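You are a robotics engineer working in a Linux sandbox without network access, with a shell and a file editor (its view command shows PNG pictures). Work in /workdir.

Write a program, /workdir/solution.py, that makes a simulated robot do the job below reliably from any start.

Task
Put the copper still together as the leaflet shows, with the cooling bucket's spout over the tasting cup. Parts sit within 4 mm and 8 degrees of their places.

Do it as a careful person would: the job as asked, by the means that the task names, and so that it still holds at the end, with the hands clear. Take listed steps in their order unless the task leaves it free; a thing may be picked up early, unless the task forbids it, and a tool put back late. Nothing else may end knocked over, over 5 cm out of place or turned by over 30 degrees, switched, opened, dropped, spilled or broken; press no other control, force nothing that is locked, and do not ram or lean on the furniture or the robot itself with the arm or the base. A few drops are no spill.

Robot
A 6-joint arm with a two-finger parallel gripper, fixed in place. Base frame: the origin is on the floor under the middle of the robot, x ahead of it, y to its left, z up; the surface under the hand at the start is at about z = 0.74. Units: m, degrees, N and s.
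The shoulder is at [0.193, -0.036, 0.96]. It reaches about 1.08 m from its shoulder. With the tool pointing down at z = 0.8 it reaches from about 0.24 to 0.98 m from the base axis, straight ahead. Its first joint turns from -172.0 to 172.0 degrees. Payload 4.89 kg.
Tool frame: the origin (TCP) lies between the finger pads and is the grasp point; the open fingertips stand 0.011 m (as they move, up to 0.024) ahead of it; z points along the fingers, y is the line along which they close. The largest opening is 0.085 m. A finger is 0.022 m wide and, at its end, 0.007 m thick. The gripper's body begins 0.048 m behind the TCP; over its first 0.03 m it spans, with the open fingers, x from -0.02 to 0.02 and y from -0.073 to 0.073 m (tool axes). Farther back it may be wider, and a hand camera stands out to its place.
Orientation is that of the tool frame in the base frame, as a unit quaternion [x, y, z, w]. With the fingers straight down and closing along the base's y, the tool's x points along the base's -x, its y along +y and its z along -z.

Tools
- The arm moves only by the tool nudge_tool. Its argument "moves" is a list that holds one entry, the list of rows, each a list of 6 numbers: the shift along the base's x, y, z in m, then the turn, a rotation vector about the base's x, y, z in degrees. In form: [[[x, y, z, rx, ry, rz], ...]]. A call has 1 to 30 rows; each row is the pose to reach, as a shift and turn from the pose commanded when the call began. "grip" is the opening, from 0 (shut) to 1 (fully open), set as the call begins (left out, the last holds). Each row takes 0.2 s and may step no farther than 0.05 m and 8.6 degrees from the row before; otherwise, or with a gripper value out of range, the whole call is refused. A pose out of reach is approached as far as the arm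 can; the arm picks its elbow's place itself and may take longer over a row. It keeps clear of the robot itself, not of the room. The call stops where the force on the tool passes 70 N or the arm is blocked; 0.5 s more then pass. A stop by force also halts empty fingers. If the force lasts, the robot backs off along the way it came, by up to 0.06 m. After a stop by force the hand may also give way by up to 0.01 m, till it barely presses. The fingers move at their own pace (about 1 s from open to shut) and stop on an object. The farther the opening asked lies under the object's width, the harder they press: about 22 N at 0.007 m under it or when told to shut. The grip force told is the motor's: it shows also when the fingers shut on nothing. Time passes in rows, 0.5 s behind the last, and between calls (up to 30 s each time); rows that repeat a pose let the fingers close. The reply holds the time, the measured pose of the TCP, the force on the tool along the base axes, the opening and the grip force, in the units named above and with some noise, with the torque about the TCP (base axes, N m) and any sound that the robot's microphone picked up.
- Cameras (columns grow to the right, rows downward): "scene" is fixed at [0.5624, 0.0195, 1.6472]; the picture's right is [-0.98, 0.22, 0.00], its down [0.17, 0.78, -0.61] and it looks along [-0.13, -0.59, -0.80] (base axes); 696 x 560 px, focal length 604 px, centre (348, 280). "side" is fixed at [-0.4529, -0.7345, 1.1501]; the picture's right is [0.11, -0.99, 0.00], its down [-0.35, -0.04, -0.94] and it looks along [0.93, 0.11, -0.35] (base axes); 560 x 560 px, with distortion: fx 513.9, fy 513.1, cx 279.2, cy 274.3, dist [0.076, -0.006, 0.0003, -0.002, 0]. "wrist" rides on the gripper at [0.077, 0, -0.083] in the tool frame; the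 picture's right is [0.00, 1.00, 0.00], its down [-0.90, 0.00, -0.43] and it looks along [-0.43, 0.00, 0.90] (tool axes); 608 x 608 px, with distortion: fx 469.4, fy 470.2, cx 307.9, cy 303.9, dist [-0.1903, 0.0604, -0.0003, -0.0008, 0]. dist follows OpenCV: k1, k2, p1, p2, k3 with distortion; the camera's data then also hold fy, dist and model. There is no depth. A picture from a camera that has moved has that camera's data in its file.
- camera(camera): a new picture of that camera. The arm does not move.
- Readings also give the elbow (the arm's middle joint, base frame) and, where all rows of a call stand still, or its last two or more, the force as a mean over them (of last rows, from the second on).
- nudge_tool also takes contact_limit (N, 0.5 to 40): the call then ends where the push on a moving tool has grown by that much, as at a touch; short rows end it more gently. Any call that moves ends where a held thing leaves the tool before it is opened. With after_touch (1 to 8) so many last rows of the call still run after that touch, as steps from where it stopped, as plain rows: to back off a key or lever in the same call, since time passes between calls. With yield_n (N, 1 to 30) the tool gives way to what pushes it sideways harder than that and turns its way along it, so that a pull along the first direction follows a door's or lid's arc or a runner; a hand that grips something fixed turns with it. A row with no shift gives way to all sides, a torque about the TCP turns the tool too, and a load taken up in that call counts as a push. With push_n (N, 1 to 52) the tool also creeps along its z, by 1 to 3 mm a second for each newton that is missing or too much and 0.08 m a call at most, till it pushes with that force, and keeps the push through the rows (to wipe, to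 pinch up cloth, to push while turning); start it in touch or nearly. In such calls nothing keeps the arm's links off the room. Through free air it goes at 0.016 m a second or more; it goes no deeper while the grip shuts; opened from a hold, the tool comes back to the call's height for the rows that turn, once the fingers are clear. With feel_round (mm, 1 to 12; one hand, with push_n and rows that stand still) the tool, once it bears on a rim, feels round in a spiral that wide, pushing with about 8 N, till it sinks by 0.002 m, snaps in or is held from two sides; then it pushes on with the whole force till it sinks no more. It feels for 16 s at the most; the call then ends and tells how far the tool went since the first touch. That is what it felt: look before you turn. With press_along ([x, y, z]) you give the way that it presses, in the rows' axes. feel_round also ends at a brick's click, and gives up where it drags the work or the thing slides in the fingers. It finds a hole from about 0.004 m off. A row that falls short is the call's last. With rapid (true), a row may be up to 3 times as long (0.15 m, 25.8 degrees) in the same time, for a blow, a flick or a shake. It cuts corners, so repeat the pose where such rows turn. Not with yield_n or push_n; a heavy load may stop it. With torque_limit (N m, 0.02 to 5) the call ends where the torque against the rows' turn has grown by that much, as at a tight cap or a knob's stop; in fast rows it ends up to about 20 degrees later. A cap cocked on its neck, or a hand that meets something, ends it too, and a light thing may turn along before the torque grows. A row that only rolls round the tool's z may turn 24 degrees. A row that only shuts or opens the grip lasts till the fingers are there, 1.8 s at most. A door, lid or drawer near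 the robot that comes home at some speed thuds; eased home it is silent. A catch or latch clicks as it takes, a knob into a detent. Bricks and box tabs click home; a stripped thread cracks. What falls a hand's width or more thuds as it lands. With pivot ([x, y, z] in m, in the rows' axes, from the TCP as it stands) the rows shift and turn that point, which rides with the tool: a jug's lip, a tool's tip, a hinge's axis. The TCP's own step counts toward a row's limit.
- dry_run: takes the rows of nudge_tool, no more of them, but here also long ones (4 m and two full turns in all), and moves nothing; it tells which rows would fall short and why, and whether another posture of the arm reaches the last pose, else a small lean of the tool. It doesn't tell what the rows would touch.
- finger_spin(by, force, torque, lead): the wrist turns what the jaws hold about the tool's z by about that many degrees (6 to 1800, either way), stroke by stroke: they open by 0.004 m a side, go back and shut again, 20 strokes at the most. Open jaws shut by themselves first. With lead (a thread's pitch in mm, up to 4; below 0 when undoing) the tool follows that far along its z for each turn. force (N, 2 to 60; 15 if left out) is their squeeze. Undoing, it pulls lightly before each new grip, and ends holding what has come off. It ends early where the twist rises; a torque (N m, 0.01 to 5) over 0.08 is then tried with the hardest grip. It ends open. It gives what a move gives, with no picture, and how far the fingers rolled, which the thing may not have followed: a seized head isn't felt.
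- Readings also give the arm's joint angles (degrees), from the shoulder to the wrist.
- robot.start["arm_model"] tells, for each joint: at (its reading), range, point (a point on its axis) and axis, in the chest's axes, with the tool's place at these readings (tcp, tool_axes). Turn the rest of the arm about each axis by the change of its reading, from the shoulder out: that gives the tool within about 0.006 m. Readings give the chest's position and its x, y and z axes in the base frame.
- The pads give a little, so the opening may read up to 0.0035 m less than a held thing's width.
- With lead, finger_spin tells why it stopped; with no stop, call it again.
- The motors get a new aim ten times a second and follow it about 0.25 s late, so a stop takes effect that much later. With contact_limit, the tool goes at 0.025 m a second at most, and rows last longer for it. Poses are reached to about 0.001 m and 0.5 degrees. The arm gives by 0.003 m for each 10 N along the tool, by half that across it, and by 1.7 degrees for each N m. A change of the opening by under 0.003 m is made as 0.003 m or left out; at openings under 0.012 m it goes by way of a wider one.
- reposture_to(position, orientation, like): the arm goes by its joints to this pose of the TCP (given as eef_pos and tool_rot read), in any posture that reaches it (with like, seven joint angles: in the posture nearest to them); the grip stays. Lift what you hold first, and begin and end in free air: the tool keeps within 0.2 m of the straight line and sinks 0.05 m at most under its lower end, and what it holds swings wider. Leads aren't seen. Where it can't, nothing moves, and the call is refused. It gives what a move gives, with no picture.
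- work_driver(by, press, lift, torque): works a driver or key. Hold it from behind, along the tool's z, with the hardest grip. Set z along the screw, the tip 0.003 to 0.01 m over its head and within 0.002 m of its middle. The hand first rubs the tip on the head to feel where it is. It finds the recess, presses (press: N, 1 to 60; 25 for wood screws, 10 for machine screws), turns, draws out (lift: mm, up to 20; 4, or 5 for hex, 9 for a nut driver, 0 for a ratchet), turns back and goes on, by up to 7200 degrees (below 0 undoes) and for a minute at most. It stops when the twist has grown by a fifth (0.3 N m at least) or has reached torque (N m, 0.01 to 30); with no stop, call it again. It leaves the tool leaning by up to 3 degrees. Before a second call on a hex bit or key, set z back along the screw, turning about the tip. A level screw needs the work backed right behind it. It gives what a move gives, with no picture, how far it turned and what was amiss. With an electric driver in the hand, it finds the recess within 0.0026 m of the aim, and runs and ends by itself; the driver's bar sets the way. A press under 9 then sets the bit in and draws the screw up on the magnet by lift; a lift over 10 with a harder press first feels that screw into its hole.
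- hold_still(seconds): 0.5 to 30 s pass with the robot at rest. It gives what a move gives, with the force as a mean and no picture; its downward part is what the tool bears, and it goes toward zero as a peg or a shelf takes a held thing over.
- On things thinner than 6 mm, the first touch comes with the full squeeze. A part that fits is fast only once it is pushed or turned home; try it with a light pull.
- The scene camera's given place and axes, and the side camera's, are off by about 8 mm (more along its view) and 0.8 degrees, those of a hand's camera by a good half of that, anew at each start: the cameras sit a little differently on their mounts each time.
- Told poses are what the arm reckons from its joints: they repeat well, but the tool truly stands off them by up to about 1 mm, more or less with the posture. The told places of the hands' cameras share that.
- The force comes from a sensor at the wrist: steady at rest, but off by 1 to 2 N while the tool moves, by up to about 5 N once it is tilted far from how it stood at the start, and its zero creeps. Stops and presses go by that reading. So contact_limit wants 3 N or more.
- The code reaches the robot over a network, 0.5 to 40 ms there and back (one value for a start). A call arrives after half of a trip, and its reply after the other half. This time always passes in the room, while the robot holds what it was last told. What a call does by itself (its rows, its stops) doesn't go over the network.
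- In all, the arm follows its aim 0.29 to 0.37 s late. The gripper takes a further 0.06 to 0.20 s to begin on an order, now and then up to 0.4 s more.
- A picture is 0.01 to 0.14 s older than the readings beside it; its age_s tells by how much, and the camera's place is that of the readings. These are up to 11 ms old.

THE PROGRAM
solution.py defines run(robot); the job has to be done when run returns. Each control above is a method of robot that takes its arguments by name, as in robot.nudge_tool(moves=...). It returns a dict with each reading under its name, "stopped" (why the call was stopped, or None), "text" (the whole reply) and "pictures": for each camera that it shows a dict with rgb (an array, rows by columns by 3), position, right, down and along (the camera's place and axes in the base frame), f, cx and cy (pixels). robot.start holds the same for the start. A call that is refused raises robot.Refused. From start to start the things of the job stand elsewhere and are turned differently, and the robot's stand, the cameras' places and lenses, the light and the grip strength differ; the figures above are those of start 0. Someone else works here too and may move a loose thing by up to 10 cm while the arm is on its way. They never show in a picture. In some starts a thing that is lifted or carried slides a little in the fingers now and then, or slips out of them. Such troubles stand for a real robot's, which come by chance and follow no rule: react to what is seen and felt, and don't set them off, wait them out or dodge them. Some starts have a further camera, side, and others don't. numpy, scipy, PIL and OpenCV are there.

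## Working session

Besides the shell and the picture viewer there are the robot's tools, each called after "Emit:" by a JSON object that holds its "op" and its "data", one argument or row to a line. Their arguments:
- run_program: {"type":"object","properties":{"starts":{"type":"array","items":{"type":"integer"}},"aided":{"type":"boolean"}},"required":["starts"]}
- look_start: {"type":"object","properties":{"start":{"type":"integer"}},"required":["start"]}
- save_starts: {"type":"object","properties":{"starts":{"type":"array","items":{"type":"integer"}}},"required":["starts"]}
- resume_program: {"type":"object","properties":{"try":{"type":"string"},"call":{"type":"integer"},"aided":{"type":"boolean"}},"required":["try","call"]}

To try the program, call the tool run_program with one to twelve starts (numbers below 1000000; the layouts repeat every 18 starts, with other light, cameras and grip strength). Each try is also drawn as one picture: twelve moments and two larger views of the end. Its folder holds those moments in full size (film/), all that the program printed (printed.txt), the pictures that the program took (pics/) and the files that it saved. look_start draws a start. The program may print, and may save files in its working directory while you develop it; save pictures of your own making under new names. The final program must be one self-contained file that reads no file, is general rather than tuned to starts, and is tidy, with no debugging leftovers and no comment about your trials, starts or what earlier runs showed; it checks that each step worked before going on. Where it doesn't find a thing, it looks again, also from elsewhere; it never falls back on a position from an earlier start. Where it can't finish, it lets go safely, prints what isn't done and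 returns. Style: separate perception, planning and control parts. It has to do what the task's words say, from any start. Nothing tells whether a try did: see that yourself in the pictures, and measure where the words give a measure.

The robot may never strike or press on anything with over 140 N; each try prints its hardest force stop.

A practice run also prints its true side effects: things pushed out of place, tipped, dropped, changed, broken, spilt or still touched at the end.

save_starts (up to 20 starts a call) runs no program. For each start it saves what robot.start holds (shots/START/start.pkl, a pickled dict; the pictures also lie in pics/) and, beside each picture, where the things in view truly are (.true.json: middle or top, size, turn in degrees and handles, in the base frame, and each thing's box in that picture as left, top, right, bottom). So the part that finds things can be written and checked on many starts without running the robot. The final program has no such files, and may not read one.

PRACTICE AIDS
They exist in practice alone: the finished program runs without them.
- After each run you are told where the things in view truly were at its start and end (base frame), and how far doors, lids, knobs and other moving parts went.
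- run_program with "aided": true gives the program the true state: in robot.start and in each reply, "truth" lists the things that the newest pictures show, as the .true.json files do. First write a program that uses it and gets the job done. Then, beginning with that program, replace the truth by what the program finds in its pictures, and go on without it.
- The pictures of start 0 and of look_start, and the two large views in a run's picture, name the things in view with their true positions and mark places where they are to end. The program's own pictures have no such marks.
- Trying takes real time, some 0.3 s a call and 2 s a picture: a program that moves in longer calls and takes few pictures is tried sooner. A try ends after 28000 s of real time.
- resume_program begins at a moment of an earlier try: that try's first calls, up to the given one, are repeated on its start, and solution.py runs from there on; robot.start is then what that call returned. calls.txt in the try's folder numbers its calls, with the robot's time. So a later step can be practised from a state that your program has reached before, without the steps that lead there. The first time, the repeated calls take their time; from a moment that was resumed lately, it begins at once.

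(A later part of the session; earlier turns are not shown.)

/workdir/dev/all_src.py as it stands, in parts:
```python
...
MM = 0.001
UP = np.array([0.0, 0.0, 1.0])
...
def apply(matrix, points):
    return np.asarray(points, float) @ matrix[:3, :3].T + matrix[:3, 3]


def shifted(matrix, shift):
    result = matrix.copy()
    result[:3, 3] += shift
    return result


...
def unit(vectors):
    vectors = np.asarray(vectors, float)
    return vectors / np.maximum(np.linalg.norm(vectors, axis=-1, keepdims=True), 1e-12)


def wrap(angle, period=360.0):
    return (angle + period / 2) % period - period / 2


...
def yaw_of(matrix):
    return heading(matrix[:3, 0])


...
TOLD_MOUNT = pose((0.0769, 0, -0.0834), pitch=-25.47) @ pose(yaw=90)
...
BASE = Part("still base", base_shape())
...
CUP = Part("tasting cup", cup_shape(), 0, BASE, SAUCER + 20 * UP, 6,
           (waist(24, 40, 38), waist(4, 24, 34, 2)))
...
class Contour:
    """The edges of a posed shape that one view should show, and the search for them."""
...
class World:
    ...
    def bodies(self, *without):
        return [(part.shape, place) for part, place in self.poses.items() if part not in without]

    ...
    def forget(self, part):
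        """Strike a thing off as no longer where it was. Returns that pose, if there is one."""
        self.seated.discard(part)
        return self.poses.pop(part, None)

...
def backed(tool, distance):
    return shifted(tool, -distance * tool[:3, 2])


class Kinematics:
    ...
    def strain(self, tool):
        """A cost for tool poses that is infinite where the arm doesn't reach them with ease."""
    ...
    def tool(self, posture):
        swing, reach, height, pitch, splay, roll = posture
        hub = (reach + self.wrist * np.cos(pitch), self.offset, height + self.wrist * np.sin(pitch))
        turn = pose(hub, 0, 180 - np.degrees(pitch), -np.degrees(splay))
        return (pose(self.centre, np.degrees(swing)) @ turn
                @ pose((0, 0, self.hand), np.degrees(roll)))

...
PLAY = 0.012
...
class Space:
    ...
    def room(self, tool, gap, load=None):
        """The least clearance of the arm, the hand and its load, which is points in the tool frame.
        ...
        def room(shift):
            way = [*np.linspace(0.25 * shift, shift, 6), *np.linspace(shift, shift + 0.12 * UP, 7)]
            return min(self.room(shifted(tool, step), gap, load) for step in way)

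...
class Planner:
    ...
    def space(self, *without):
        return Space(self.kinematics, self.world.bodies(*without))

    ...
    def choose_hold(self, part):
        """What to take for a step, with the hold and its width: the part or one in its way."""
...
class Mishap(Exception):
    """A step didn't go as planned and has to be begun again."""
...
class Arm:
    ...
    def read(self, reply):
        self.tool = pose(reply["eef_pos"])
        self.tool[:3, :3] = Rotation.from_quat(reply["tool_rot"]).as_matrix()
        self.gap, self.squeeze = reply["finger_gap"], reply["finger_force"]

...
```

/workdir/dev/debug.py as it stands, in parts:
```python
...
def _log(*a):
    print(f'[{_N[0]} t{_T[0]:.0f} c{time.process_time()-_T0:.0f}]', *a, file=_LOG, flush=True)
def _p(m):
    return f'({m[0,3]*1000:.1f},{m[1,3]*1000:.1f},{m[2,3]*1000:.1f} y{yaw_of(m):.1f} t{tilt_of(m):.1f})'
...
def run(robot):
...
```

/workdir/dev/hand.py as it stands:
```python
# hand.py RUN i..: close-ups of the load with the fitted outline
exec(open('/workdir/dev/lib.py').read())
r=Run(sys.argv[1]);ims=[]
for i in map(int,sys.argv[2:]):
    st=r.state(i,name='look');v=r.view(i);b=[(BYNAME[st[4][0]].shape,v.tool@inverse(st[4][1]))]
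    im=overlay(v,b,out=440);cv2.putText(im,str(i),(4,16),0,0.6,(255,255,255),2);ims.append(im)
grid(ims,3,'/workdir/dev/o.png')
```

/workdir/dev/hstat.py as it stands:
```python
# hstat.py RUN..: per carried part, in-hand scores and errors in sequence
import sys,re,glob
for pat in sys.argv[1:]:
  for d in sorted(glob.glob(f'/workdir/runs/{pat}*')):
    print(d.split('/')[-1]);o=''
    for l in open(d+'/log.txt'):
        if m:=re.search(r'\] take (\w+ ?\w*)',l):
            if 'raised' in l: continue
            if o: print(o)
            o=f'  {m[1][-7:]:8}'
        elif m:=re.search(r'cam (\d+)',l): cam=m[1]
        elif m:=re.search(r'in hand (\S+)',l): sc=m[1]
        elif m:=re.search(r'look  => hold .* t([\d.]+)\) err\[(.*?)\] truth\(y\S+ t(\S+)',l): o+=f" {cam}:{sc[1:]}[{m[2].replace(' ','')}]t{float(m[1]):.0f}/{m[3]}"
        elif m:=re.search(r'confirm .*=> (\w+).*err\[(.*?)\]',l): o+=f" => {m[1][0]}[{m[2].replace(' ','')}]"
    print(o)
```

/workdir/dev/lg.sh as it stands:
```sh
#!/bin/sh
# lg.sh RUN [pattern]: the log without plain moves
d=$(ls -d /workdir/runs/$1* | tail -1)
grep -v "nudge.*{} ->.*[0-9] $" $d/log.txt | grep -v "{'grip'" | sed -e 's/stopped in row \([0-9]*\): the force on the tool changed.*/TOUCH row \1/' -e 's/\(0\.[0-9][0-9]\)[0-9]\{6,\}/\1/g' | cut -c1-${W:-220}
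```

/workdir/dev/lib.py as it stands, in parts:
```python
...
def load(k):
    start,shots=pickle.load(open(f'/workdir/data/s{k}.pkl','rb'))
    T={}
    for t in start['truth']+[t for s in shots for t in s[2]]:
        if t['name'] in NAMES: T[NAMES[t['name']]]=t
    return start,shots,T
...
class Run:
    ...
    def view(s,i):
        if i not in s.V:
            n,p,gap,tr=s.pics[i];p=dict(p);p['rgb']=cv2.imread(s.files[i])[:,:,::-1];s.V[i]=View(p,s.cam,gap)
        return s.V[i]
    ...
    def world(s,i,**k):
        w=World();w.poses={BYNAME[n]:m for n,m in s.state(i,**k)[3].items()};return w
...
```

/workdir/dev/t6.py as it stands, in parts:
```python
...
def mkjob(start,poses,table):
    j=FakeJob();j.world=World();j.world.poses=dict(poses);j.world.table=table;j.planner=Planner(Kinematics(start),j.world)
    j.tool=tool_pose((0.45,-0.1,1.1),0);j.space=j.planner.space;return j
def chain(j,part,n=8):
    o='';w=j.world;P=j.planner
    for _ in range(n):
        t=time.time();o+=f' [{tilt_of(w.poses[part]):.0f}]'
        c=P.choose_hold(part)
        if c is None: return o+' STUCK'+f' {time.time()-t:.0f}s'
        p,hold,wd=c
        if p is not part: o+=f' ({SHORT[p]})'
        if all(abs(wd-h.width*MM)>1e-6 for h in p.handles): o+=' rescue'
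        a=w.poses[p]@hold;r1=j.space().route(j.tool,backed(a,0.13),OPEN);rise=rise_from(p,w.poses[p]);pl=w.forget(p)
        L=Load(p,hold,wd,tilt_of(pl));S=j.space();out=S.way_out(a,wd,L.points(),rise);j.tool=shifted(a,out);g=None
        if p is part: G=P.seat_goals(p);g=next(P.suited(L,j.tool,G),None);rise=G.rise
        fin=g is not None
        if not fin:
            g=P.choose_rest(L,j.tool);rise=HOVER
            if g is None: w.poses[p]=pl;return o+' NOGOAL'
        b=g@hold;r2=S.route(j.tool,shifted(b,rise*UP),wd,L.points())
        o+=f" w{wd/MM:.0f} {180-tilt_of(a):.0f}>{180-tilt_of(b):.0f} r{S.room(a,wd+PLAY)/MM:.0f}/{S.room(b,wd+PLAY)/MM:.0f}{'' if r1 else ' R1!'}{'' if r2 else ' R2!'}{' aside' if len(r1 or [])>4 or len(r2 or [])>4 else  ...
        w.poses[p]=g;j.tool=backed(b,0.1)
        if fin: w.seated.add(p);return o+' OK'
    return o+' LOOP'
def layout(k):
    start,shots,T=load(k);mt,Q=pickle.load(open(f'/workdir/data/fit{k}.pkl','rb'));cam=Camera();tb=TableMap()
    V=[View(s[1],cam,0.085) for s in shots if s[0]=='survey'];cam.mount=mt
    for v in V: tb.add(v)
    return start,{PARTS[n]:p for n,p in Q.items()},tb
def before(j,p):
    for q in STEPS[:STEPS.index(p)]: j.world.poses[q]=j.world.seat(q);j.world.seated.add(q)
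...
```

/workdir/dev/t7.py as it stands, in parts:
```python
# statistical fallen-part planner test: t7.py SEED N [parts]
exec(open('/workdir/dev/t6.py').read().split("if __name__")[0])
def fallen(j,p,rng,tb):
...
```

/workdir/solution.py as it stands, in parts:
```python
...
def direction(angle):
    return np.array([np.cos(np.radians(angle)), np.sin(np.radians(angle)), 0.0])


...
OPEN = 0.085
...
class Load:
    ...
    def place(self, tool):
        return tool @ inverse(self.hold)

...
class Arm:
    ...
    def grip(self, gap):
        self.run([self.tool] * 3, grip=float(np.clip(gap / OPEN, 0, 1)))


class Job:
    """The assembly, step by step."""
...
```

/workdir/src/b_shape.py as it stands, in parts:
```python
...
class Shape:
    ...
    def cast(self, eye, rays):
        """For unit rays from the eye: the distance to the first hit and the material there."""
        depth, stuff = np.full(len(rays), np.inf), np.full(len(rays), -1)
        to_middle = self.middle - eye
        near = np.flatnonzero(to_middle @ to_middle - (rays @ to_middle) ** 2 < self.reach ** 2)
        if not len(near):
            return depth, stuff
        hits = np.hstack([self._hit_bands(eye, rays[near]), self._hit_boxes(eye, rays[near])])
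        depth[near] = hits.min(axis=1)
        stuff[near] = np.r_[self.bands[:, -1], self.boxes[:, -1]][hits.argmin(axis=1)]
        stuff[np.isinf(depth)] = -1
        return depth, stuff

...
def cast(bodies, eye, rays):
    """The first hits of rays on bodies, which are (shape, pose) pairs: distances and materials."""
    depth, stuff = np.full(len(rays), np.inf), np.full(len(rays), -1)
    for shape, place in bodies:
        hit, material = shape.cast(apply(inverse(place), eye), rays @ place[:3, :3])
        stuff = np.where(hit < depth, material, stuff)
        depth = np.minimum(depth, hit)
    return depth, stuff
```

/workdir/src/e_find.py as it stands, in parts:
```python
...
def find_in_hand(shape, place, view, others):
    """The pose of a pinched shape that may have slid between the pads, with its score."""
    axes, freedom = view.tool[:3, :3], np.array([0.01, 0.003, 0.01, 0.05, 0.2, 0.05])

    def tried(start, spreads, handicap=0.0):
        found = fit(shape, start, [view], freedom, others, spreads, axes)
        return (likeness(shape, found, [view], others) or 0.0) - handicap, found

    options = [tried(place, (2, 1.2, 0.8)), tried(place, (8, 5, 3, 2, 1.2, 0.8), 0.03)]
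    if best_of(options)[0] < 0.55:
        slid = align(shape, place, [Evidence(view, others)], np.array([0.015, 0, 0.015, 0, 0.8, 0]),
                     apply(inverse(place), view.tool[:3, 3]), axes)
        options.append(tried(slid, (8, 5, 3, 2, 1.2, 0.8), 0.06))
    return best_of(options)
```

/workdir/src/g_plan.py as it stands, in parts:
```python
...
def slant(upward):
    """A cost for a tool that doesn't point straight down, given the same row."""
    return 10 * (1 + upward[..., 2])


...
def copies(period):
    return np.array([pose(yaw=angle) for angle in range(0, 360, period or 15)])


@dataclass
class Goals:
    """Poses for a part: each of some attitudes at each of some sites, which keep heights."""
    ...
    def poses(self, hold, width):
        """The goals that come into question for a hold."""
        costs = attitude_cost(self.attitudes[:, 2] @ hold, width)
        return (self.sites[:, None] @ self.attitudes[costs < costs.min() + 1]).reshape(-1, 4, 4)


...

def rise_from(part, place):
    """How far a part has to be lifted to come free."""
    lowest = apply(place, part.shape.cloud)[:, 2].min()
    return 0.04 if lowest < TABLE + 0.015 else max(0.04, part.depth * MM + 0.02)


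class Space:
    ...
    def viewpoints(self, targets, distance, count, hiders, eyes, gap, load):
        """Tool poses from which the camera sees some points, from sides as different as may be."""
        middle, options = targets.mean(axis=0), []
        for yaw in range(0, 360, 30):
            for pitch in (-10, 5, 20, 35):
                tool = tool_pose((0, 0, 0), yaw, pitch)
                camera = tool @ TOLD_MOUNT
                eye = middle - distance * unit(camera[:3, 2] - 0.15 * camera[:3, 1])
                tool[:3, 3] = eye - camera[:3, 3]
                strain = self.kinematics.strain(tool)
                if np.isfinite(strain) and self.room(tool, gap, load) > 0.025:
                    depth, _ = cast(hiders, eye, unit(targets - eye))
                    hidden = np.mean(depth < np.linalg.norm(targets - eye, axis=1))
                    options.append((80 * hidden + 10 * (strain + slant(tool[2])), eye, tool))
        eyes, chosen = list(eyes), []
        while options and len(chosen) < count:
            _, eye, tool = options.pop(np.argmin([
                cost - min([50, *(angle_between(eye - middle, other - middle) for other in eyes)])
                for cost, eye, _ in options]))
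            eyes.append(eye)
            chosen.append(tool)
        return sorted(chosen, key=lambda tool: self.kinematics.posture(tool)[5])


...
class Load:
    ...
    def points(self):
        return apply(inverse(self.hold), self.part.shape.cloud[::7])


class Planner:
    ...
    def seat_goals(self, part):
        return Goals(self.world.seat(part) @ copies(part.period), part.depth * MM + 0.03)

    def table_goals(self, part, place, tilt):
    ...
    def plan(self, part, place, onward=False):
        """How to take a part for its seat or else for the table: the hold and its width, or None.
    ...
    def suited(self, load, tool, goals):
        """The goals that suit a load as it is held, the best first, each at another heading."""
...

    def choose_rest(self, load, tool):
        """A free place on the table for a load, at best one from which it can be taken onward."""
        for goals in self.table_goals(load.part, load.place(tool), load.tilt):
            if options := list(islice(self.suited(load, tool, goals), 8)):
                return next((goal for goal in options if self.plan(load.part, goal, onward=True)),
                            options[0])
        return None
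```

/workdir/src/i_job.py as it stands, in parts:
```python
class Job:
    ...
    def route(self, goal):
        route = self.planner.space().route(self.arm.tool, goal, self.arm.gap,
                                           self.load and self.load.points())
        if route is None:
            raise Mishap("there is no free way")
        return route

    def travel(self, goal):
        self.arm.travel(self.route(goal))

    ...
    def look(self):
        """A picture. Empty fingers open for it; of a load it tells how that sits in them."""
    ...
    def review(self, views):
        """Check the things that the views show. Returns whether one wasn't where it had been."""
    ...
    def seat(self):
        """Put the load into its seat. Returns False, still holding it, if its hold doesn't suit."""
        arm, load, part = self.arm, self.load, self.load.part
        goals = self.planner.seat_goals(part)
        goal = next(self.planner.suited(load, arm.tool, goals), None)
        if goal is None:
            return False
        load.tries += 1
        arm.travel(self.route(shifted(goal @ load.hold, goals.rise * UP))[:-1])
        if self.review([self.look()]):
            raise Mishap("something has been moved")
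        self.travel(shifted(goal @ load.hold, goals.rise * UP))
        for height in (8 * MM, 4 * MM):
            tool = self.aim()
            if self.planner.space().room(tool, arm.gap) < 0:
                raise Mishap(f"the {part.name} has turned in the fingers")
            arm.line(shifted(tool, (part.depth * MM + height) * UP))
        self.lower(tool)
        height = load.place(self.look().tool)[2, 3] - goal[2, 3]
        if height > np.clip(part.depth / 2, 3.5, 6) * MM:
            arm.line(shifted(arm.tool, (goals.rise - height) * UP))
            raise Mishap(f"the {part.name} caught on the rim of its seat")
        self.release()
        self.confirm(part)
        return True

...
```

```bash
cd /workdir && cat > dev/ed.py <<'EOF'
def sub(path, old, new):
    path='/workdir/'+path
    s=open(path).read()
    assert s.count(old)==1, (path, old, s.count(old))
    open(path,'w').write(s.replace(old,new))
EOF
python3 - <<'EOF'
exec(open('/workdir/dev/ed.py').read())
sub('src/e_find.py','''    """The pose of a pinched shape that may have slid between the pads, with its score."""
''','''    """The pose of a pinched shape that may have slid between the pads, with its score.

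    The score is 0 where other things hide too much of it.
    """
    if len(Contour(view, shape, place, others)) < 0.5 * len(Contour(view, shape, place)):
        return 0.0, place
''')
sub('src/b_shape.py','''    return depth, stuff


''' if False else '''        depth = np.minimum(depth, hit)
    return depth, stuff
''','''        depth = np.minimum(depth, hit)
    return depth, stuff


def hidden_share(bodies, eye, points):
    return np.mean(cast(bodies, eye, unit(points - eye))[0] < np.linalg.norm(points - eye, axis=1))
''')
sub('src/g_plan.py','''                    depth, _ = cast(hiders, eye, unit(targets - eye))
                    hidden = np.mean(depth < np.linalg.norm(targets - eye, axis=1))
                    options.append((80 * hidden + 10 * (strain + slant(tool[2])), eye, tool))
''','''                    options.append((80 * hidden_share(hiders, eye, targets)
                                    + 10 * (strain + slant(tool[2])), eye, tool))
''')
sub('src/g_plan.py','''    def choose_rest(self, load, tool):''','''    def choose_seat(self, load, tool):
        """The pose in its seat for a load, at best one that leaves it in the camera's view."""
        def in_view(goal):
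            above = shifted(goal @ load.hold, (load.part.depth + 4) * MM * UP)
            return hidden_share(self.world.bodies(), apply(above, TOLD_MOUNT[:3, 3]),
                                apply(above, load.points())) < 0.2

        return first_of(self.suited(load, tool, self.seat_goals(load.part)), in_view)

    def choose_rest(self, load, tool):''')
sub('src/g_plan.py','''            if options := list(islice(self.suited(load, tool, goals), 8)):
                return next((goal for goal in options if self.plan(load.part, goal, onward=True)),
                            options[0])
        return None
''','''            goal = first_of(self.suited(load, tool, goals),
                            lambda rest: self.plan(load.part, rest, onward=True))
            if goal is not None:
                return goal
        return None
''')
sub('src/g_plan.py','''@dataclass
class Load:''','''def first_of(options, wish):
    """Of the leading options, the first that meets a wish, else the very first. None if none."""
    tried = []
    for option in islice(options, 8):
        if wish(option):
            return option
        tried.append(option)
    return tried[0] if tried else None


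@dataclass
class Load:''')
sub('src/g_plan.py','''        return Goals(self.world.seat(part) @ copies(part.period), part.depth * MM + 0.03)
''','''        return Goals(self.world.seat(part) @ copies(part.period), hover_over(part))
''')
sub('src/g_plan.py','''def rise_from(part, place):''','''def hover_over(part):
    """How high over its seat a part is brought before it is lowered into it."""
    return part.depth * MM + 0.03


def rise_from(part, place):''')
sub('src/i_job.py','''        goals = self.planner.seat_goals(part)
        goal = next(self.planner.suited(load, arm.tool, goals), None)
        if goal is None:
            return False
        load.tries += 1
        arm.travel(self.route(shifted(goal @ load.hold, goals.rise * UP))[:-1])
        if self.review([self.look()]):
            raise Mishap("something has been moved")
        self.travel(shifted(goal @ load.hold, goals.rise * UP))
''','''        goal = self.planner.choose_seat(load, arm.tool)
        if goal is None:
            return False
        load.tries += 1
        above = shifted(goal, hover_over(part) * UP)
        arm.travel(self.route(above @ load.hold)[:-1])
        if self.review([self.look()]):
            raise Mishap("something has been moved")
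        self.travel(above @ load.hold)
''')
sub('src/i_job.py','''(goals.rise - height) * UP))''','''(hover_over(part) - height) * UP))''')
sub('dev/t6.py','''G=P.seat_goals(p);g=next(P.suited(L,j.tool,G),None);rise=G.rise''','''g=P.choose_seat(L,j.tool);rise=hover_over(p)''')
sub('dev/t6.py','''        w.poses[p]=g;j.tool=backed(b,0.1)''','''        if fin:
            ab=shifted(b,(p.depth+4)*MM*UP);h=hidden_share(w.bodies(),apply(ab,TOLD_MOUNT[:3,3]),apply(ab,L.points()))
            if h>0.2: o+=f' HID{h:.1f}'
        w.poses[p]=g;j.tool=backed(b,0.1)''')
EOF
W=230 dev/lg.sh 017_start10 | sed -n '/fetch spirit/,/fetch tasting/p' | head -70;  W=230 dev/lg.sh 017_start10 | sed -n '/fetch dome/,/fetch cool/p' | head -30
```

```text
[46 t134 c40] fetch spirit burner
[46 t134 c42] choose_hold spirit burner => spirit burner w42 tool (735.4,-149.6,774.9 y157.8 t180.0) part (735.4,-149.6,740.0 y-7.2 t0.0)
[46 t134 c42] take spirit burner  
[46 t134 c42] reach_for spirit burner  
[49 t149 c42]    cam 21
[49 t149 c42] follow spirit burner  => True 0.98 spirit b (734.9,-149.5,740.0 y-7.2 t0.0) err[-1.1, 0.5, 0.0] truth(y39.0 t0 z[0.74, 0.768])
[52 t154 c42]    cam 22
[52 t154 c42] follow spirit burner  => False 0.00 spirit b (734.9,-149.5,740.0 y-7.2 t0.0) err[21.9, -89.5, 0.0] truth(y38.0 t0 z[0.74, 0.768])
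[53 t156 c42] relocate spirit burner
[53 t156 c42] find spirit burner 
[57 t167 c42]    cam 23
[60 t176 c42]    cam 24
[63 t186 c42]    cam 25
[63 t186 c45] pick_out spirit burner    => 0.99 (712.4,-59.6,740.0 y-2.3 t0.0)
[67 t205 c45]    cam 26
[70 t214 c45]    cam 27
[73 t223 c45]    cam 28
[73 t223 c46] examine spirit burner  => True 0.97 spirit b (712.5,-59.4,740.0 y-2.3 t0.0) err[-0.5, 0.6, 0.0] truth(y38.0 t0 z[0.74, 0.768])
[73 t223 c46] find spirit burner  => spirit b (712.5,-59.4,740.0 y-2.3 t0.0) err[-0.5, 0.6, 0.0] truth(y38.0 t0 z[0.74, 0.768])
[73 t223 c46] reach_for raised Mishap("the spirit burner wasn't there") 
[73 t223 c46] take raised Mishap("the spirit burner wasn't there") 
[73 t223 c46] fetch raised Mishap("the spirit burner wasn't there") 
[73 t223 c46] fetch spirit burner
[73 t223 c48] choose_hold spirit burner => spirit burner w42 tool (712.5,-59.4,774.9 y162.7 t180.0) part (712.5,-59.4,740.0 y-2.3 t0.0)
[73 t223 c48] take spirit burner  
[73 t223 c48] reach_for spirit burner  
[76 t235 c48]    cam 29
[76 t235 c48] follow spirit burner  => True 0.97 spirit b (712.5,-59.3,740.0 y-2.3 t0.0) err[-0.5, 0.7, 0.0] truth(y38.0 t0 z[0.74, 0.768])
[79 t240 c48]    cam 30
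[79 t240 c48] follow spirit burner  => True 0.90 spirit b (712.3,-59.1,740.0 y-2.3 t0.0) err[-0.7, 0.9, 0.0] truth(y38.0 t0 z[0.74, 0.768])
[81 t245 c48]     nudge 15 [-0.1, 0.2, -40.2, 0.0, 0.1, -0.1] {'contact_limit': 4} -> [0.7119, -0.0591, 0.7749] F [-0.6, 0.3, -0.6] M [-0.06, -0.09, 0.01] g 0.0544 0.0 
[83 t249 c48]     nudge 12 [0.0, 0.0, 40.0, 0.0, 0.0, 0.0] {'contact_limit': 15} -> [0.7122, -0.059, 0.8147] F [-0.3, 0.1, -0.7] M [-0.03, -0.04, -0.01] g 0.0272 0.0 stopped in row 12: the held thing left the tool; the commanded p
[83 t249 c48] take raised Mishap('the spirit burner is not in the fingers') 
[83 t249 c48] fetch raised Mishap('the spirit burner is not in the fingers') 
[83 t249 c48] recover 
[85 t253 c48] find spirit burner 
[90 t264 c48]    cam 31
[93 t273 c48]    cam 32
[96 t283 c48]    cam 33
[96 t283 c51] pick_out spirit burner    => 0.98 (722.4,-40.6,740.0 y-7.6 t0.0)
[100 t303 c51]    cam 34
[103 t312 c51]    cam 35
[106 t321 c51]    cam 36
[106 t321 c53] examine spirit burner  => True 0.95 spirit b (722.5,-40.2,740.0 y-7.6 t0.0) err[-0.5, 0.8, 0.0] truth(y39.0 t0 z[0.74, 0.768])
[106 t321 c53] find spirit burner  => spirit b (722.5,-40.2,740.0 y-7.6 t0.0) err[-0.5, 0.8, 0.0] truth(y39.0 t0 z[0.74, 0.768])
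[106 t321 c53] fetch spirit burner
[106 t321 c54] choose_hold spirit burner => spirit burner w42 tool (722.5,-40.2,774.9 y157.4 t180.0) part (722.5,-40.2,740.0 y-7.6 t0.0)
[106 t321 c54] take spirit burner  
[106 t321 c54] reach_for spirit burner  
[109 t333 c55]    cam 37
[109 t333 c55] follow spirit burner  => True 0.98 spirit b (722.4,-40.4,740.0 y-7.6 t0.0) err[-0.7, 0.6, 0.0] truth(y39.0 t0 z[0.74, 0.768])
[112 t338 c55]    cam 38
[112 t338 c55] follow spirit burner  => True 0.93 spirit b (722.6,-40.2,740.0 y-7.6 t0.0) err[-0.4, 0.8, 0.0] truth(y39.0 t0 z[0.74, 0.768])
[114 t343 c55]     nudge 15 [-0.1, -0.1, -39.4, 0.0, -0.4, 0.3] {'contact_limit': 4} -> [0.7228, -0.04, 0.7749] F [-0.4, 0.4, -0.1] M [-0.08, -0.07, 0.01] g 0.0544 0.1 
[116 t348 c55]     nudge 12 [0.0, 0.0, 40.0, 0.0, 0.0, 0.0] {'contact_limit': 15} -> [0.7225, -0.04, 0.8147] F [-1.1, 0.2, -2.0] M [-0.05, -0.15, -0.02] g 0.0428 35.5 
[117 t348 c55]    cam 39
[117 t348 c55] in hand 0.91
[117 t348 c55] look  => hold (0.2,-0.2,34.6 y165.1 t179.1) part (721.9,-39.7,780.3 y-7.6 t0.9) err[-0.9, 1.2, 0.3] truth(y39.0 t0 z[0.78, 0.808])
[117 t348 c55] seat 
[120 t354 c55]    cam 40
[120 t354 c55] in hand 0.90
[120 t354 c55] look  => hold (0.3,-0.2,34.5 y165.1 t179.1) part (528.8,-188.2,880.6 y-4.4 t0.4) err[-1.3, 0.9, 0.6] truth(y42.0 t1 z[0.879, 0.908])
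[122 t356 c55]    cam 41
[122 t356 c55] in hand 0.85
[122 t356 c55] look  => hold (0.3,-0.2,34.5 y165.1 t179.2) part (529.5,-187.9,795.8 y-4.4 t0.4) err[-1.6, 1.0, 0.8] truth(y42.0 t1 z[0.794, 0.823])
[122 t356 c55] follow still base  => True 0.96 still ba (561.8,-245.0,740.0 y-49.6 t0.0) err[-0.9, 1.2, -0.0] truth(y-50.0 t0 z[0.74, 0.84])
[124 t358 c55]    cam 42
[124 t358 c56] in hand 0.85
[124 t358 c56] look  => hold (0.4,-0.2,34.4 y165.1 t179.0) part (528.3,-187.8,773.8 y-4.8 t0.4) err[-1.6, 1.2, 0.8] truth(y42.0 t1 z[0.773, 0.801])
[124 t358 c56] follow still base  => True 0.91 still ba (561.6,-245.2,740.0 y-49.6 t0.0) err[-1.2, 1.0, -0.0] truth(y-50.0 t0 z[0.74, 0.84])
[254 t621 c74] fetch dome
[254 t621 c74] choose_hold dome => dome w20 tool (826.0,-184.8,826.1 y156.1 t180.0) part (826.0,-184.8,740.0 y6.1 t0.0)
[254 t621 c74] take dome  
[254 t621 c74] reach_for dome  
[257 t632 c74]    cam 82
[257 t632 c74] follow dome  => True 0.88 dome (825.8,-185.1,740.0 y6.1 t0.0) err[-0.3, 0.9, 0.0] truth(y159.0 t0 z[0.74, 0.816])
[260 t636 c75]    cam 83
[260 t636 c75] follow dome  => True 0.82 dome (825.7,-185.1,740.0 y6.1 t0.0) err[-0.3, 0.9, 0.0] truth(y159.0 t0 z[0.74, 0.816])
[262 t641 c75]     nudge 15 [0.4, 0.1, -40.1, -0.2, -0.1, 0.3] {'contact_limit': 4} -> [0.8265, -0.1849, 0.8265] F [-0.2, 0.3, -1.1] M [-0.06, -0.02, 0.0] g 0.0328 0.1 
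[264 t645 c75]     nudge 12 [0.0, 0.0, 40.0, 0.0, 0.0, 0.0] {'contact_limit': 15} -> [0.8259, -0.1851, 0.848] F [-0.7, 0.2, -1.2] M [-0.05, -0.08, -0.03] g 0.0056 0.0 stopped in row 6: the held thing left the tool; the commanded p
[264 t645 c75] take raised Mishap('the dome is not in the fingers') 
[264 t645 c75] fetch raised Mishap('the dome is not in the fingers') 
[264 t645 c75] recover 
[266 t649 c75] find dome 
[270 t660 c75]    cam 84
[272 t665 c75]    cam 85
[275 t673 c75]    cam 86
[275 t673 c78] pick_out dome    => 0.92 (825.7,-184.9,740.0 y9.3 t0.0)
[278 t685 c78]    cam 87
[281 t694 c78]    cam 88
[284 t704 c78]    cam 89
[284 t704 c79] examine dome  => True 0.85 dome (825.8,-184.9,740.0 y9.3 t0.0) err[-0.2, 0.1, 0.0] truth(y160.0 t0 z[0.74, 0.816])
[284 t704 c79] find dome  => dome (825.8,-184.9,740.0 y9.3 t0.0) err[-0.2, 0.1, 0.0] truth(y160.0 t0 z[0.74, 0.816])
[284 t704 c79] fetch dome
[284 t704 c79] choose_hold dome => dome w20 tool (825.8,-184.9,826.1 y159.3 t180.0) part (825.8,-184.9,740.0 y9.3 t0.0)
[284 t704 c79] take dome  
[284 t704 c79] reach_for dome  
[287 t715 c80]    cam 90
[287 t715 c80] follow dome  => True 0.88 dome (825.9,-185.0,740.0 y9.3 t0.0) err[-0.1, 0.0, 0.0] truth(y160.0 t0 z[0.74, 0.816])
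[290 t719 c80]    cam 91
```

```bash
cd /workdir && (python3 dev/t6.py nominal 18 19 20 21 22 23 24 25 26 > /tmp/n1.txt 2>&1 &
python3 dev/t6.py nominal 27 28 29 30 31 32 33 34 35 > /tmp/n2.txt 2>&1 ; wait); cat /tmp/n1.txt /tmp/n2.txt | cut -d'|' -f1-3;  grep -c HID /tmp/n1.txt /tmp/n2.txt; grep -h "HID\|!\|STUCK" /tmp/n1.txt /tmp/n2.txt
```

```text
18 bur w42 0>0 r18/14 2s |cup w38 10>10 r21/14 1s HID0.5 |wic w22 0>0 r17/8 6s 
19 bur w42 20>20 r14/12 3s |cup w38 10>10 r21/14 1s |wic w22 0>0 r17/8 5s 
20 bur w42 20>20 r16/13 1s |cup w38 0>0 r23/12 2s |wic w22 0>0 r17/8 5s 
21 bur w42 0>0 r18/14 1s |cup w38 0>0 r23/12 2s |wic w22 0>0 r16/8 7s 
22 bur w42 0>0 r18/14 2s |cup w38 0>0 r21/5 2s |wic w22 0>0 r17/8 5s 
23 bur w42 0>0 r18/14 3s |cup w38 0>0 r23/12 2s |wic w22 0>0 r17/8 8s 
24 bur w42 0>0 r18/14 2s |cup w38 0>0 r23/5 1s |wic w22 20>20 r16/5 3s 
25 bur w42 0>0 r18/17 1s |cup w38 0>0 r23/12 2s |wic w22 0>0 r17/8 5s 
26 bur w42 10>10 r17/18 2s |cup w38 0>0 r18/5 2s |wic w22 0>0 r17/8 6s 
27 bur w42 10>10 r17/12 2s |cup w38 0>0 r23/12 2s |wic w22 0>0 r8/6 4s 
28 bur w42 0>0 r18/17 2s |cup w38 0>0 r23/12 1s |wic w22 0>0 r16/8 4s 
29 bur w42 0>0 r18/17 2s |cup w38 0>0 r23/5 2s |wic w22 0>0 r17/8 4s 
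30 bur w42 10>10 r14/12 2s |cup w38 0>0 r23/5 2s |wic w22 0>0 r17/8 6s 
31 bur w42 0>0 r18/14 2s |cup w38 0>0 r23/12 2s |wic w22 0>0 r17/8 9s 
32 bur w42 0>0 r18/14 2s |cup w38 0>0 r21/12 2s |wic w22 0>0 r17/8 6s 
33 bur w42 0>0 r18/17 2s |cup w38 0>0 r23/12 2s |wic w22 0>0 r17/8 6s 
34 bur w42 0>0 r18/14 2s |cup w38 0>0 r23/5 1s |wic w22 10>10 r16/5 5s 
35 bur w42 0>0 r18/17 3s |cup w38 10>10 r21/14 1s |wic w22 0>0 r16/8 5s 
/tmp/n1.txt:1
/tmp/n2.txt:0
18 bur w42 0>0 r18/14 2s |cup w38 10>10 r21/14 1s HID0.5 |wic w22 0>0 r17/8 6s |tri w4 0>0 r30/22 1s |boi w49 10>10 r30/30 4s |dom w20 10>10 r30/30 1s |buc w57 0>0 r30/28 2s |coi w20 0>0 r30/17 1s |pip w11 0>0 r30/30 3s |the w32 0>0 r18/20 1s
```

```bash
cd /workdir && cat > /tmp/d.py <<'EOF'
exec(open('/workdir/dev/t6.py').read().split("if __name__")[0])
for k in (22,18,26):
    j=mkjob(*layout(k));before(j,CUP);P=j.planner;w=j.world
    p,hold,wd=P.choose_hold(CUP);pl=w.forget(p);L=Load(p,hold,wd,0);S=j.space()
    print(k,np.round(hold[:3,3]/MM,1))
    for g in P.seat_goals(p).poses(hold,wd):
        b=g@hold;ab=shifted(b,10*MM*UP)
        print(f"{wrap(yaw_of(b)-yaw_of(w.poses[BASE])):.0f}: r{S.room(b,wd+PLAY)/MM:.0f} s{P.kinematics.strain(b):.2f} h{hidden_share(w.bodies(),apply(ab,TOLD_MOUNT[:3,3]),apply(ab,L.points())):.1f}",end=' | ')
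    print()
EOF
python3 /tmp/d.py
```

```text
22 [-4.  -0.  40.4]
0: r-14 s0.26 h0.0 | 15: r-15 s0.21 h0.0 | 30: r-15 s0.17 h0.0 | 45: r-8 s0.13 h0.1 | 60: r1 s0.09 h0.4 | 75: r7 s0.06 h0.7 | 90: r12 s0.04 h0.8 | 105: r7 s0.02 h0.7 | 120: r1 s0.01 h0.5 | 135: r-8 s0.00 h0.1 | 150: r-15 s0.00 h0.0 | 165: r-15 s0.00 h0.0 | -180: r-14 s0.01 h0.0 | -165: r-15 s0.03 h0.0 | -150: r-15 s0.05 h0.0 | -135: r-15 s0.07 h0.0 | -120: r-7 s0.11 h0.0 | -105: r-1 s0.14 h0.0 | -90: r5 s0.18 h0.0 | -75: r-1 s0.23 h0.0 | -60: r-7 s0.29 h0.0 | -45: r-15 s0.34 h0.0 | -30: r-15 sinf h0.0 | -15: r-15 s0.32 h0.0 | 
18 [-1.4  0.4 40.3]
-15: r-15 sinf h0.0 | 0: r-14 s0.31 h0.0 | 15: r-15 s0.26 h0.0 | 30: r-12 s0.22 h0.0 | 45: r-5 s0.18 h0.0 | 60: r4 s0.14 h0.3 | 75: r9 s0.11 h0.5 | 90: r14 s0.08 h0.5 | 105: r9 s0.05 h0.4 | 120: r4 s0.03 h0.3 | 135: r-5 s0.01 h0.0 | 150: r-12 s0.00 h0.0 | 165: r-15 s0.00 h0.0 | -180: r-14 s0.01 h0.0 | -165: r-15 s0.02 h0.0 | -150: r-15 s0.04 h0.0 | -135: r-15 s0.07 h0.0 | -120: r-11 s0.10 h0.0 | -105: r-5 s0.13 h0.0 | -90: r1 s0.17 h0.0 | -75: r-5 s0.21 h0.0 | -60: r-11 s0.25 h0.0 | -45: r-15 s0.30 h0.0 | -30: r-15 s0.35 h0.0 | 
26 [ 2.   3.5 40.4]
-120: r-7 s0.06 h0.0 | -105: r-1 s0.09 h0.0 | -90: r5 s0.12 h0.0 | -75: r-1 s0.16 h0.0 | -60: r-7 s0.21 h0.0 | -45: r-15 s0.26 h0.0 | -30: r-15 s0.31 h0.0 | -15: r-15 sinf h0.0 | 0: r-14 s0.35 h0.0 | 15: r-15 s0.29 h0.0 | 30: r-15 s0.24 h0.0 | 45: r-8 s0.19 h0.1 | 60: r1 s0.15 h0.5 | 75: r7 s0.11 h0.7 | 90: r12 s0.08 h0.8 | 105: r7 s0.05 h0.7 | 120: r1 s0.03 h0.5 | 135: r-8 s0.02 h0.1 | 150: r-15 s0.01 h0.0 | 165: r-15 s0.00 h0.0 | -180: r-14 s0.00 h0.0 | -165: r-15 s0.01 h0.0 | -150: r-15 s0.02 h0.0 | -135: r-15 s0.04 h0.0 | 
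```

```bash
cd /workdir && python3 - <<'EOF'
exec(open('/workdir/dev/ed.py').read())
sub('src/b_shape.py','''

def hidden_share(bodies, eye, points):
    return np.mean(cast(bodies, eye, unit(points - eye))[0] < np.linalg.norm(points - eye, axis=1))
''','')
sub('src/g_plan.py','''                    options.append((80 * hidden_share(hiders, eye, targets)
                                    + 10 * (strain + slant(tool[2])), eye, tool))
''','''                    depth, _ = cast(hiders, eye, unit(targets - eye))
                    hidden = np.mean(depth < np.linalg.norm(targets - eye, axis=1))
                    options.append((80 * hidden + 10 * (strain + slant(tool[2])), eye, tool))
''')
s=open('/workdir/src/g_plan.py').read()
a=s.index('    def choose_seat(');b=s.index('    def choose_rest(')
s=s[:a]+'''    def choose_seat(self, load, tool):
        """The pose in its seat that suits a load as it is held, or None."""
        return next(self.suited(load, tool, self.seat_goals(load.part)), None)

'''+s[b:]
a=s.index('def first_of(');b=s.index('@dataclass\nclass Load:')
s=s[:a]+s[b:]
open('/workdir/src/g_plan.py','w').write(s)
sub('src/g_plan.py','''            goal = first_of(self.suited(load, tool, goals),
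                            lambda rest: self.plan(load.part, rest, onward=True))
            if goal is not None:
                return goal
        return None
''','''            if options := list(islice(self.suited(load, tool, goals), 8)):
                return next((goal for goal in options if self.plan(load.part, goal, onward=True)),
                            options[0])
        return None
''')
sub('dev/t6.py','''        if fin:
            ab=shifted(b,(p.depth+4)*MM*UP);h=hidden_share(w.bodies(),apply(ab,TOLD_MOUNT[:3,3]),apply(ab,L.points()))
            if h>0.2: o+=f' HID{h:.1f}'
''','')
EOF
(python3 dev/t7.py 0 12 wick pipe cup > /tmp/n1.txt 2>&1 &
python3 dev/t7.py 12 8 wick pipe cup > /tmp/n2.txt 2>&1 ; wait); cat /tmp/n1.txt /tmp/n2.txt | sort -k3,3 -s | grep -v "cup.*OK$" | cut -c1-250; grep "13 35 cup" /tmp/n2.txt
```

```text
0 23 pipe  R0.68  [90] w11 1>1 r7/7 6s [90] w11 40>50 r4/16 1s OK
1 18 pipe T R0.68  [90] w11 1>1 r7/7 4s [90] w11 50>40 r4/17 1s OK
2 27 pipe  R0.54  [90] w11 1>1 r8/8 3s [90] w11 50>40 r4/17 1s OK
3 20 pipe T R0.76  [90] w11 1>1 r7/7 5s [90] w11 1>1 r7/7 5s [90] w11 1>1 r7/7 5s [90] w11 1>1 r7/7 5s [90] w11 1>1 r7/7 4s [90] w11 1>1 r7/7 5s [90] w11 1>1 r7/7 4s [90] w11 1>1 r7/7 5s LOOP
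4 20 pipe T R0.78  [90] w11 1>1 r7/7 6s [90] w11 1>1 r8/8 7s [90] w11 1>1 r8/8 8s [90] w11 1>1 r8/8 4s [90] w11 1>1 r8/8 5s [90] w11 1>1 r8/8 5s [90] w11 1>1 r8/8 6s [90] w11 1>1 r8/8 5s LOOP
5 26 pipe T R0.76  [90] w11 19>19 r4/4 3s [90] w11 40>50 r4/16 1s OK
6 20 pipe T R0.78  [90] w11 11>11 r4/4 5s [90] w11 1>1 r7/7 9s [90] w11 1>1 r7/7 6s [90] w11 1>1 r7/7 8s [90] w11 1>1 r7/7 5s [90] w11 1>1 r7/7 5s [90] w11 1>1 r7/7 4s [90] w11 1>1 r7/7 4s LOOP
7 34 pipe T R0.86  [90] w11 21>21 r4/4 3s [90] w11 50>40 r4/17 0s OK
8 20 pipe  R0.57  [90] w11 15>75 r4/30 1s OK
9 23 pipe T R0.60  [90] w11 11>11 r4/5 6s [90] w11 50>40 r4/17 1s OK
10 35 pipe  R0.83  [90] w11 1>1 r7/7 5s [90] w11 1>1 r7/7 5s [90] w11 1>1 r7/7 5s [90] w11 1>1 r7/7 5s [90] w11 1>1 r7/7 5s [90] w11 1>1 r7/7 5s [90] w11 1>1 r7/7 5s [90] w11 1>1 r7/7 5s LOOP
11 19 pipe T R0.79  [90] STUCK 6s
12 26 pipe T R0.87  [90] w11 1>1 r8/8 5s [90] w11 50>40 r4/17 0s OK
13 35 pipe T R0.62  [90] w11 9>9 r5/5 6s [90] w11 1>1 r7/7 6s [90] w11 1>1 r7/7 5s [90] w11 1>1 r7/7 6s [90] w11 1>1 r7/7 5s [90] w11 1>1 r7/7 5s [90] w11 1>1 r7/7 5s [90] w11 1>1 r7/7 5s LOOP
14 32 pipe  R0.78  [90] w11 1>1 r6/6 3s [90] w11 40>50 r4/16 1s OK
15 23 pipe T R0.58  [90] w11 11>11 r5/5 aside 5s [90] w11 50>40 r4/17 1s OK
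16 21 pipe T R0.67  [90] w11 1>1 r6/6 6s [90] w11 1>1 r7/7 5s [90] w11 1>1 r7/7 5s [90] w11 1>1 r7/7 5s [90] w11 1>1 r7/7 6s [90] w11 1>1 r7/7 5s [90] w11 1>1 r7/7 5s [90] w11 1>1 r7/7 5s LOOP
17 28 pipe T R0.70  [90] w11 1>1 r7/7 3s [90] w11 40>50 r4/16 1s OK
18 35 pipe T R0.84  [90] w11 50>40 r4/17 1s OK
19 27 pipe  R0.64  [90] w11 1>1 r7/7 9s [90] w11 50>40 r4/17 1s OK
0 35 wick  R0.79  [135] w22 35>39 r7/6 4s [62] w22 32>30 r4/6 3s OK
1 29 wick  R0.73  [135] w22 15>30 r5/6 3s [90] w22 11>19 r8/8 6s [62] w22 22>40 r7/5 4s OK
2 27 wick T R0.71  [62] rescue w29 0>0 r5/9 13s [62] w22 22>40 r7/5 6s OK
3 33 wick  R0.88  [62] w22 22>40 r7/5 3s OK
4 23 wick  R0.73  [62] w22 3>3 r6/8 9s [62] w22 22>40 r7/5 6s OK
5 32 wick  R0.67  [135] rescue w25 30>13 r7/6 side 9s [135] w22 13>40 r6/6 4s [90] w22 11>19 r8/8 4s [62] w22 22>40 r7/5 2s OK
6 27 wick  R0.63  [90] w22 15>11 r6/9 7s [90] w22 51>40 r5/5 9s [0] w22 0>0 r17/8 6s OK
7 23 wick  R0.72  [135] w22 19>59 r4/4 6s [62] w22 22>40 r7/5 5s OK
8 18 wick T R0.75  [135] (bucket) w57 0>0 r30/30 10s [135] w22 5>40 r7/5 1s [90] w22 41>50 r4/6 5s [0] w22 20>20 r17/7 4s OK
9 19 wick  R0.83  [90] w22 40>50 r6/5 7s [0] w22 0>0 r17/8 5s OK
10 34 wick T R0.80  [62] w22 30>40 r4/6 6s [0] w22 0>0 r17/8 4s OK
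11 20 wick  R0.72  [135] rescue w26 0>0 r8/8 5s [135] w22 35>39 r7/6 3s [62] w22 22>40 r7/5 2s OK
12 30 wick  R0.71  [90] rescue w30 0>0 r5/8 7s [90] w22 11>19 r8/8 5s [62] w22 22>40 r7/5 3s OK
13 18 wick T R0.77  [62] (bucket) w57 0>0 r30/30 10s [62] w22 22>40 r7/5 7s OK
14 28 wick  R0.79  [135] w22 5>40 r5/7 2s [90] w22 51>40 r5/5 6s [0] w22 0>0 r17/8 5s OK
15 33 wick  R0.87  [135] w22 25>49 r4/7 6s [62] w22 22>40 r7/5 6s OK
16 21 wick T R0.71  [62] (coil) w20 0>0 r30/30 13s [62] STUCK 10s
17 32 wick  R0.74  [62] w22 22>40 r7/5 6s OK
18 22 wick T R0.72  [135] rescue w25 15>40 r7/5 8s [90] w22 30>60 r5/4 4s [0] w22 0>0 r17/8 4s OK
19 19 wick  R0.66  [90] w22 11>19 r8/8 5s [62] w22 32>30 r4/6 4s OK
13 35 cup  R0.74  [85] w38 27>60 r6/14 aside 2s OK
```

```bash
cd /workdir && cat > dev/inject.py <<'EOF'

# ---- DEV ONLY: let parts fall on purpose, to practise the recovery ----
_RNG = np.random.default_rng()
_DROP = {p for p in _CANDIDATES if _RNG.uniform() < _SHARE}
_take = Job.take
def _take2(self, part, hold, width):
    _take(self, part, hold, width)
    if part not in _DROP: return
    _DROP.discard(part)
    arm = self.arm; goal = self.planner.choose_seat(self.load, arm.tool)
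    if goal is not None and _RNG.uniform() < 0.7:
        r = self.route(shifted(goal, hover_over(part) * UP) @ self.load.hold)
        arm.travel([r[0], r[1], r[1] + _RNG.uniform() ** 2 * (r[2] - r[1])])
    _log('INJECT', part.name, _p(self.load.place(arm.tool)))
    print('inject', part.name, np.round(self.load.place(arm.tool)[:3, 3], 3))
    side = direction(_RNG.uniform(0, 360)) * 0.012
    arm.run([shifted(arm.tool, side * k) for k in (0.3, 1, 2, 3, 3)], grip=min(1, (width + 0.008) / OPEN))
    arm.grip(width - 15 * MM)
    raise Mishap('injected')
Job.take = _take2
EOF
cat > dev/mk.sh <<'EOF'
#!/bin/sh
# mk.sh [clean | inject "PARTS" SHARE]
cd /workdir
if [ "$1" = clean ]; then cat src/*.py > solution.py; else cat src/*.py dev/debug.py > solution.py; fi
if [ "$1" = inject ]; then printf "\n_CANDIDATES, _SHARE = ($2), $3\n" >> solution.py; cat dev/inject.py >> solution.py; fi
python3 -c "import ast;ast.parse(open('solution.py').read())" && wc -l solution.py
EOF
dev/mk.sh inject "STEPS" 0.5
```

```text
2337 solution.py
```

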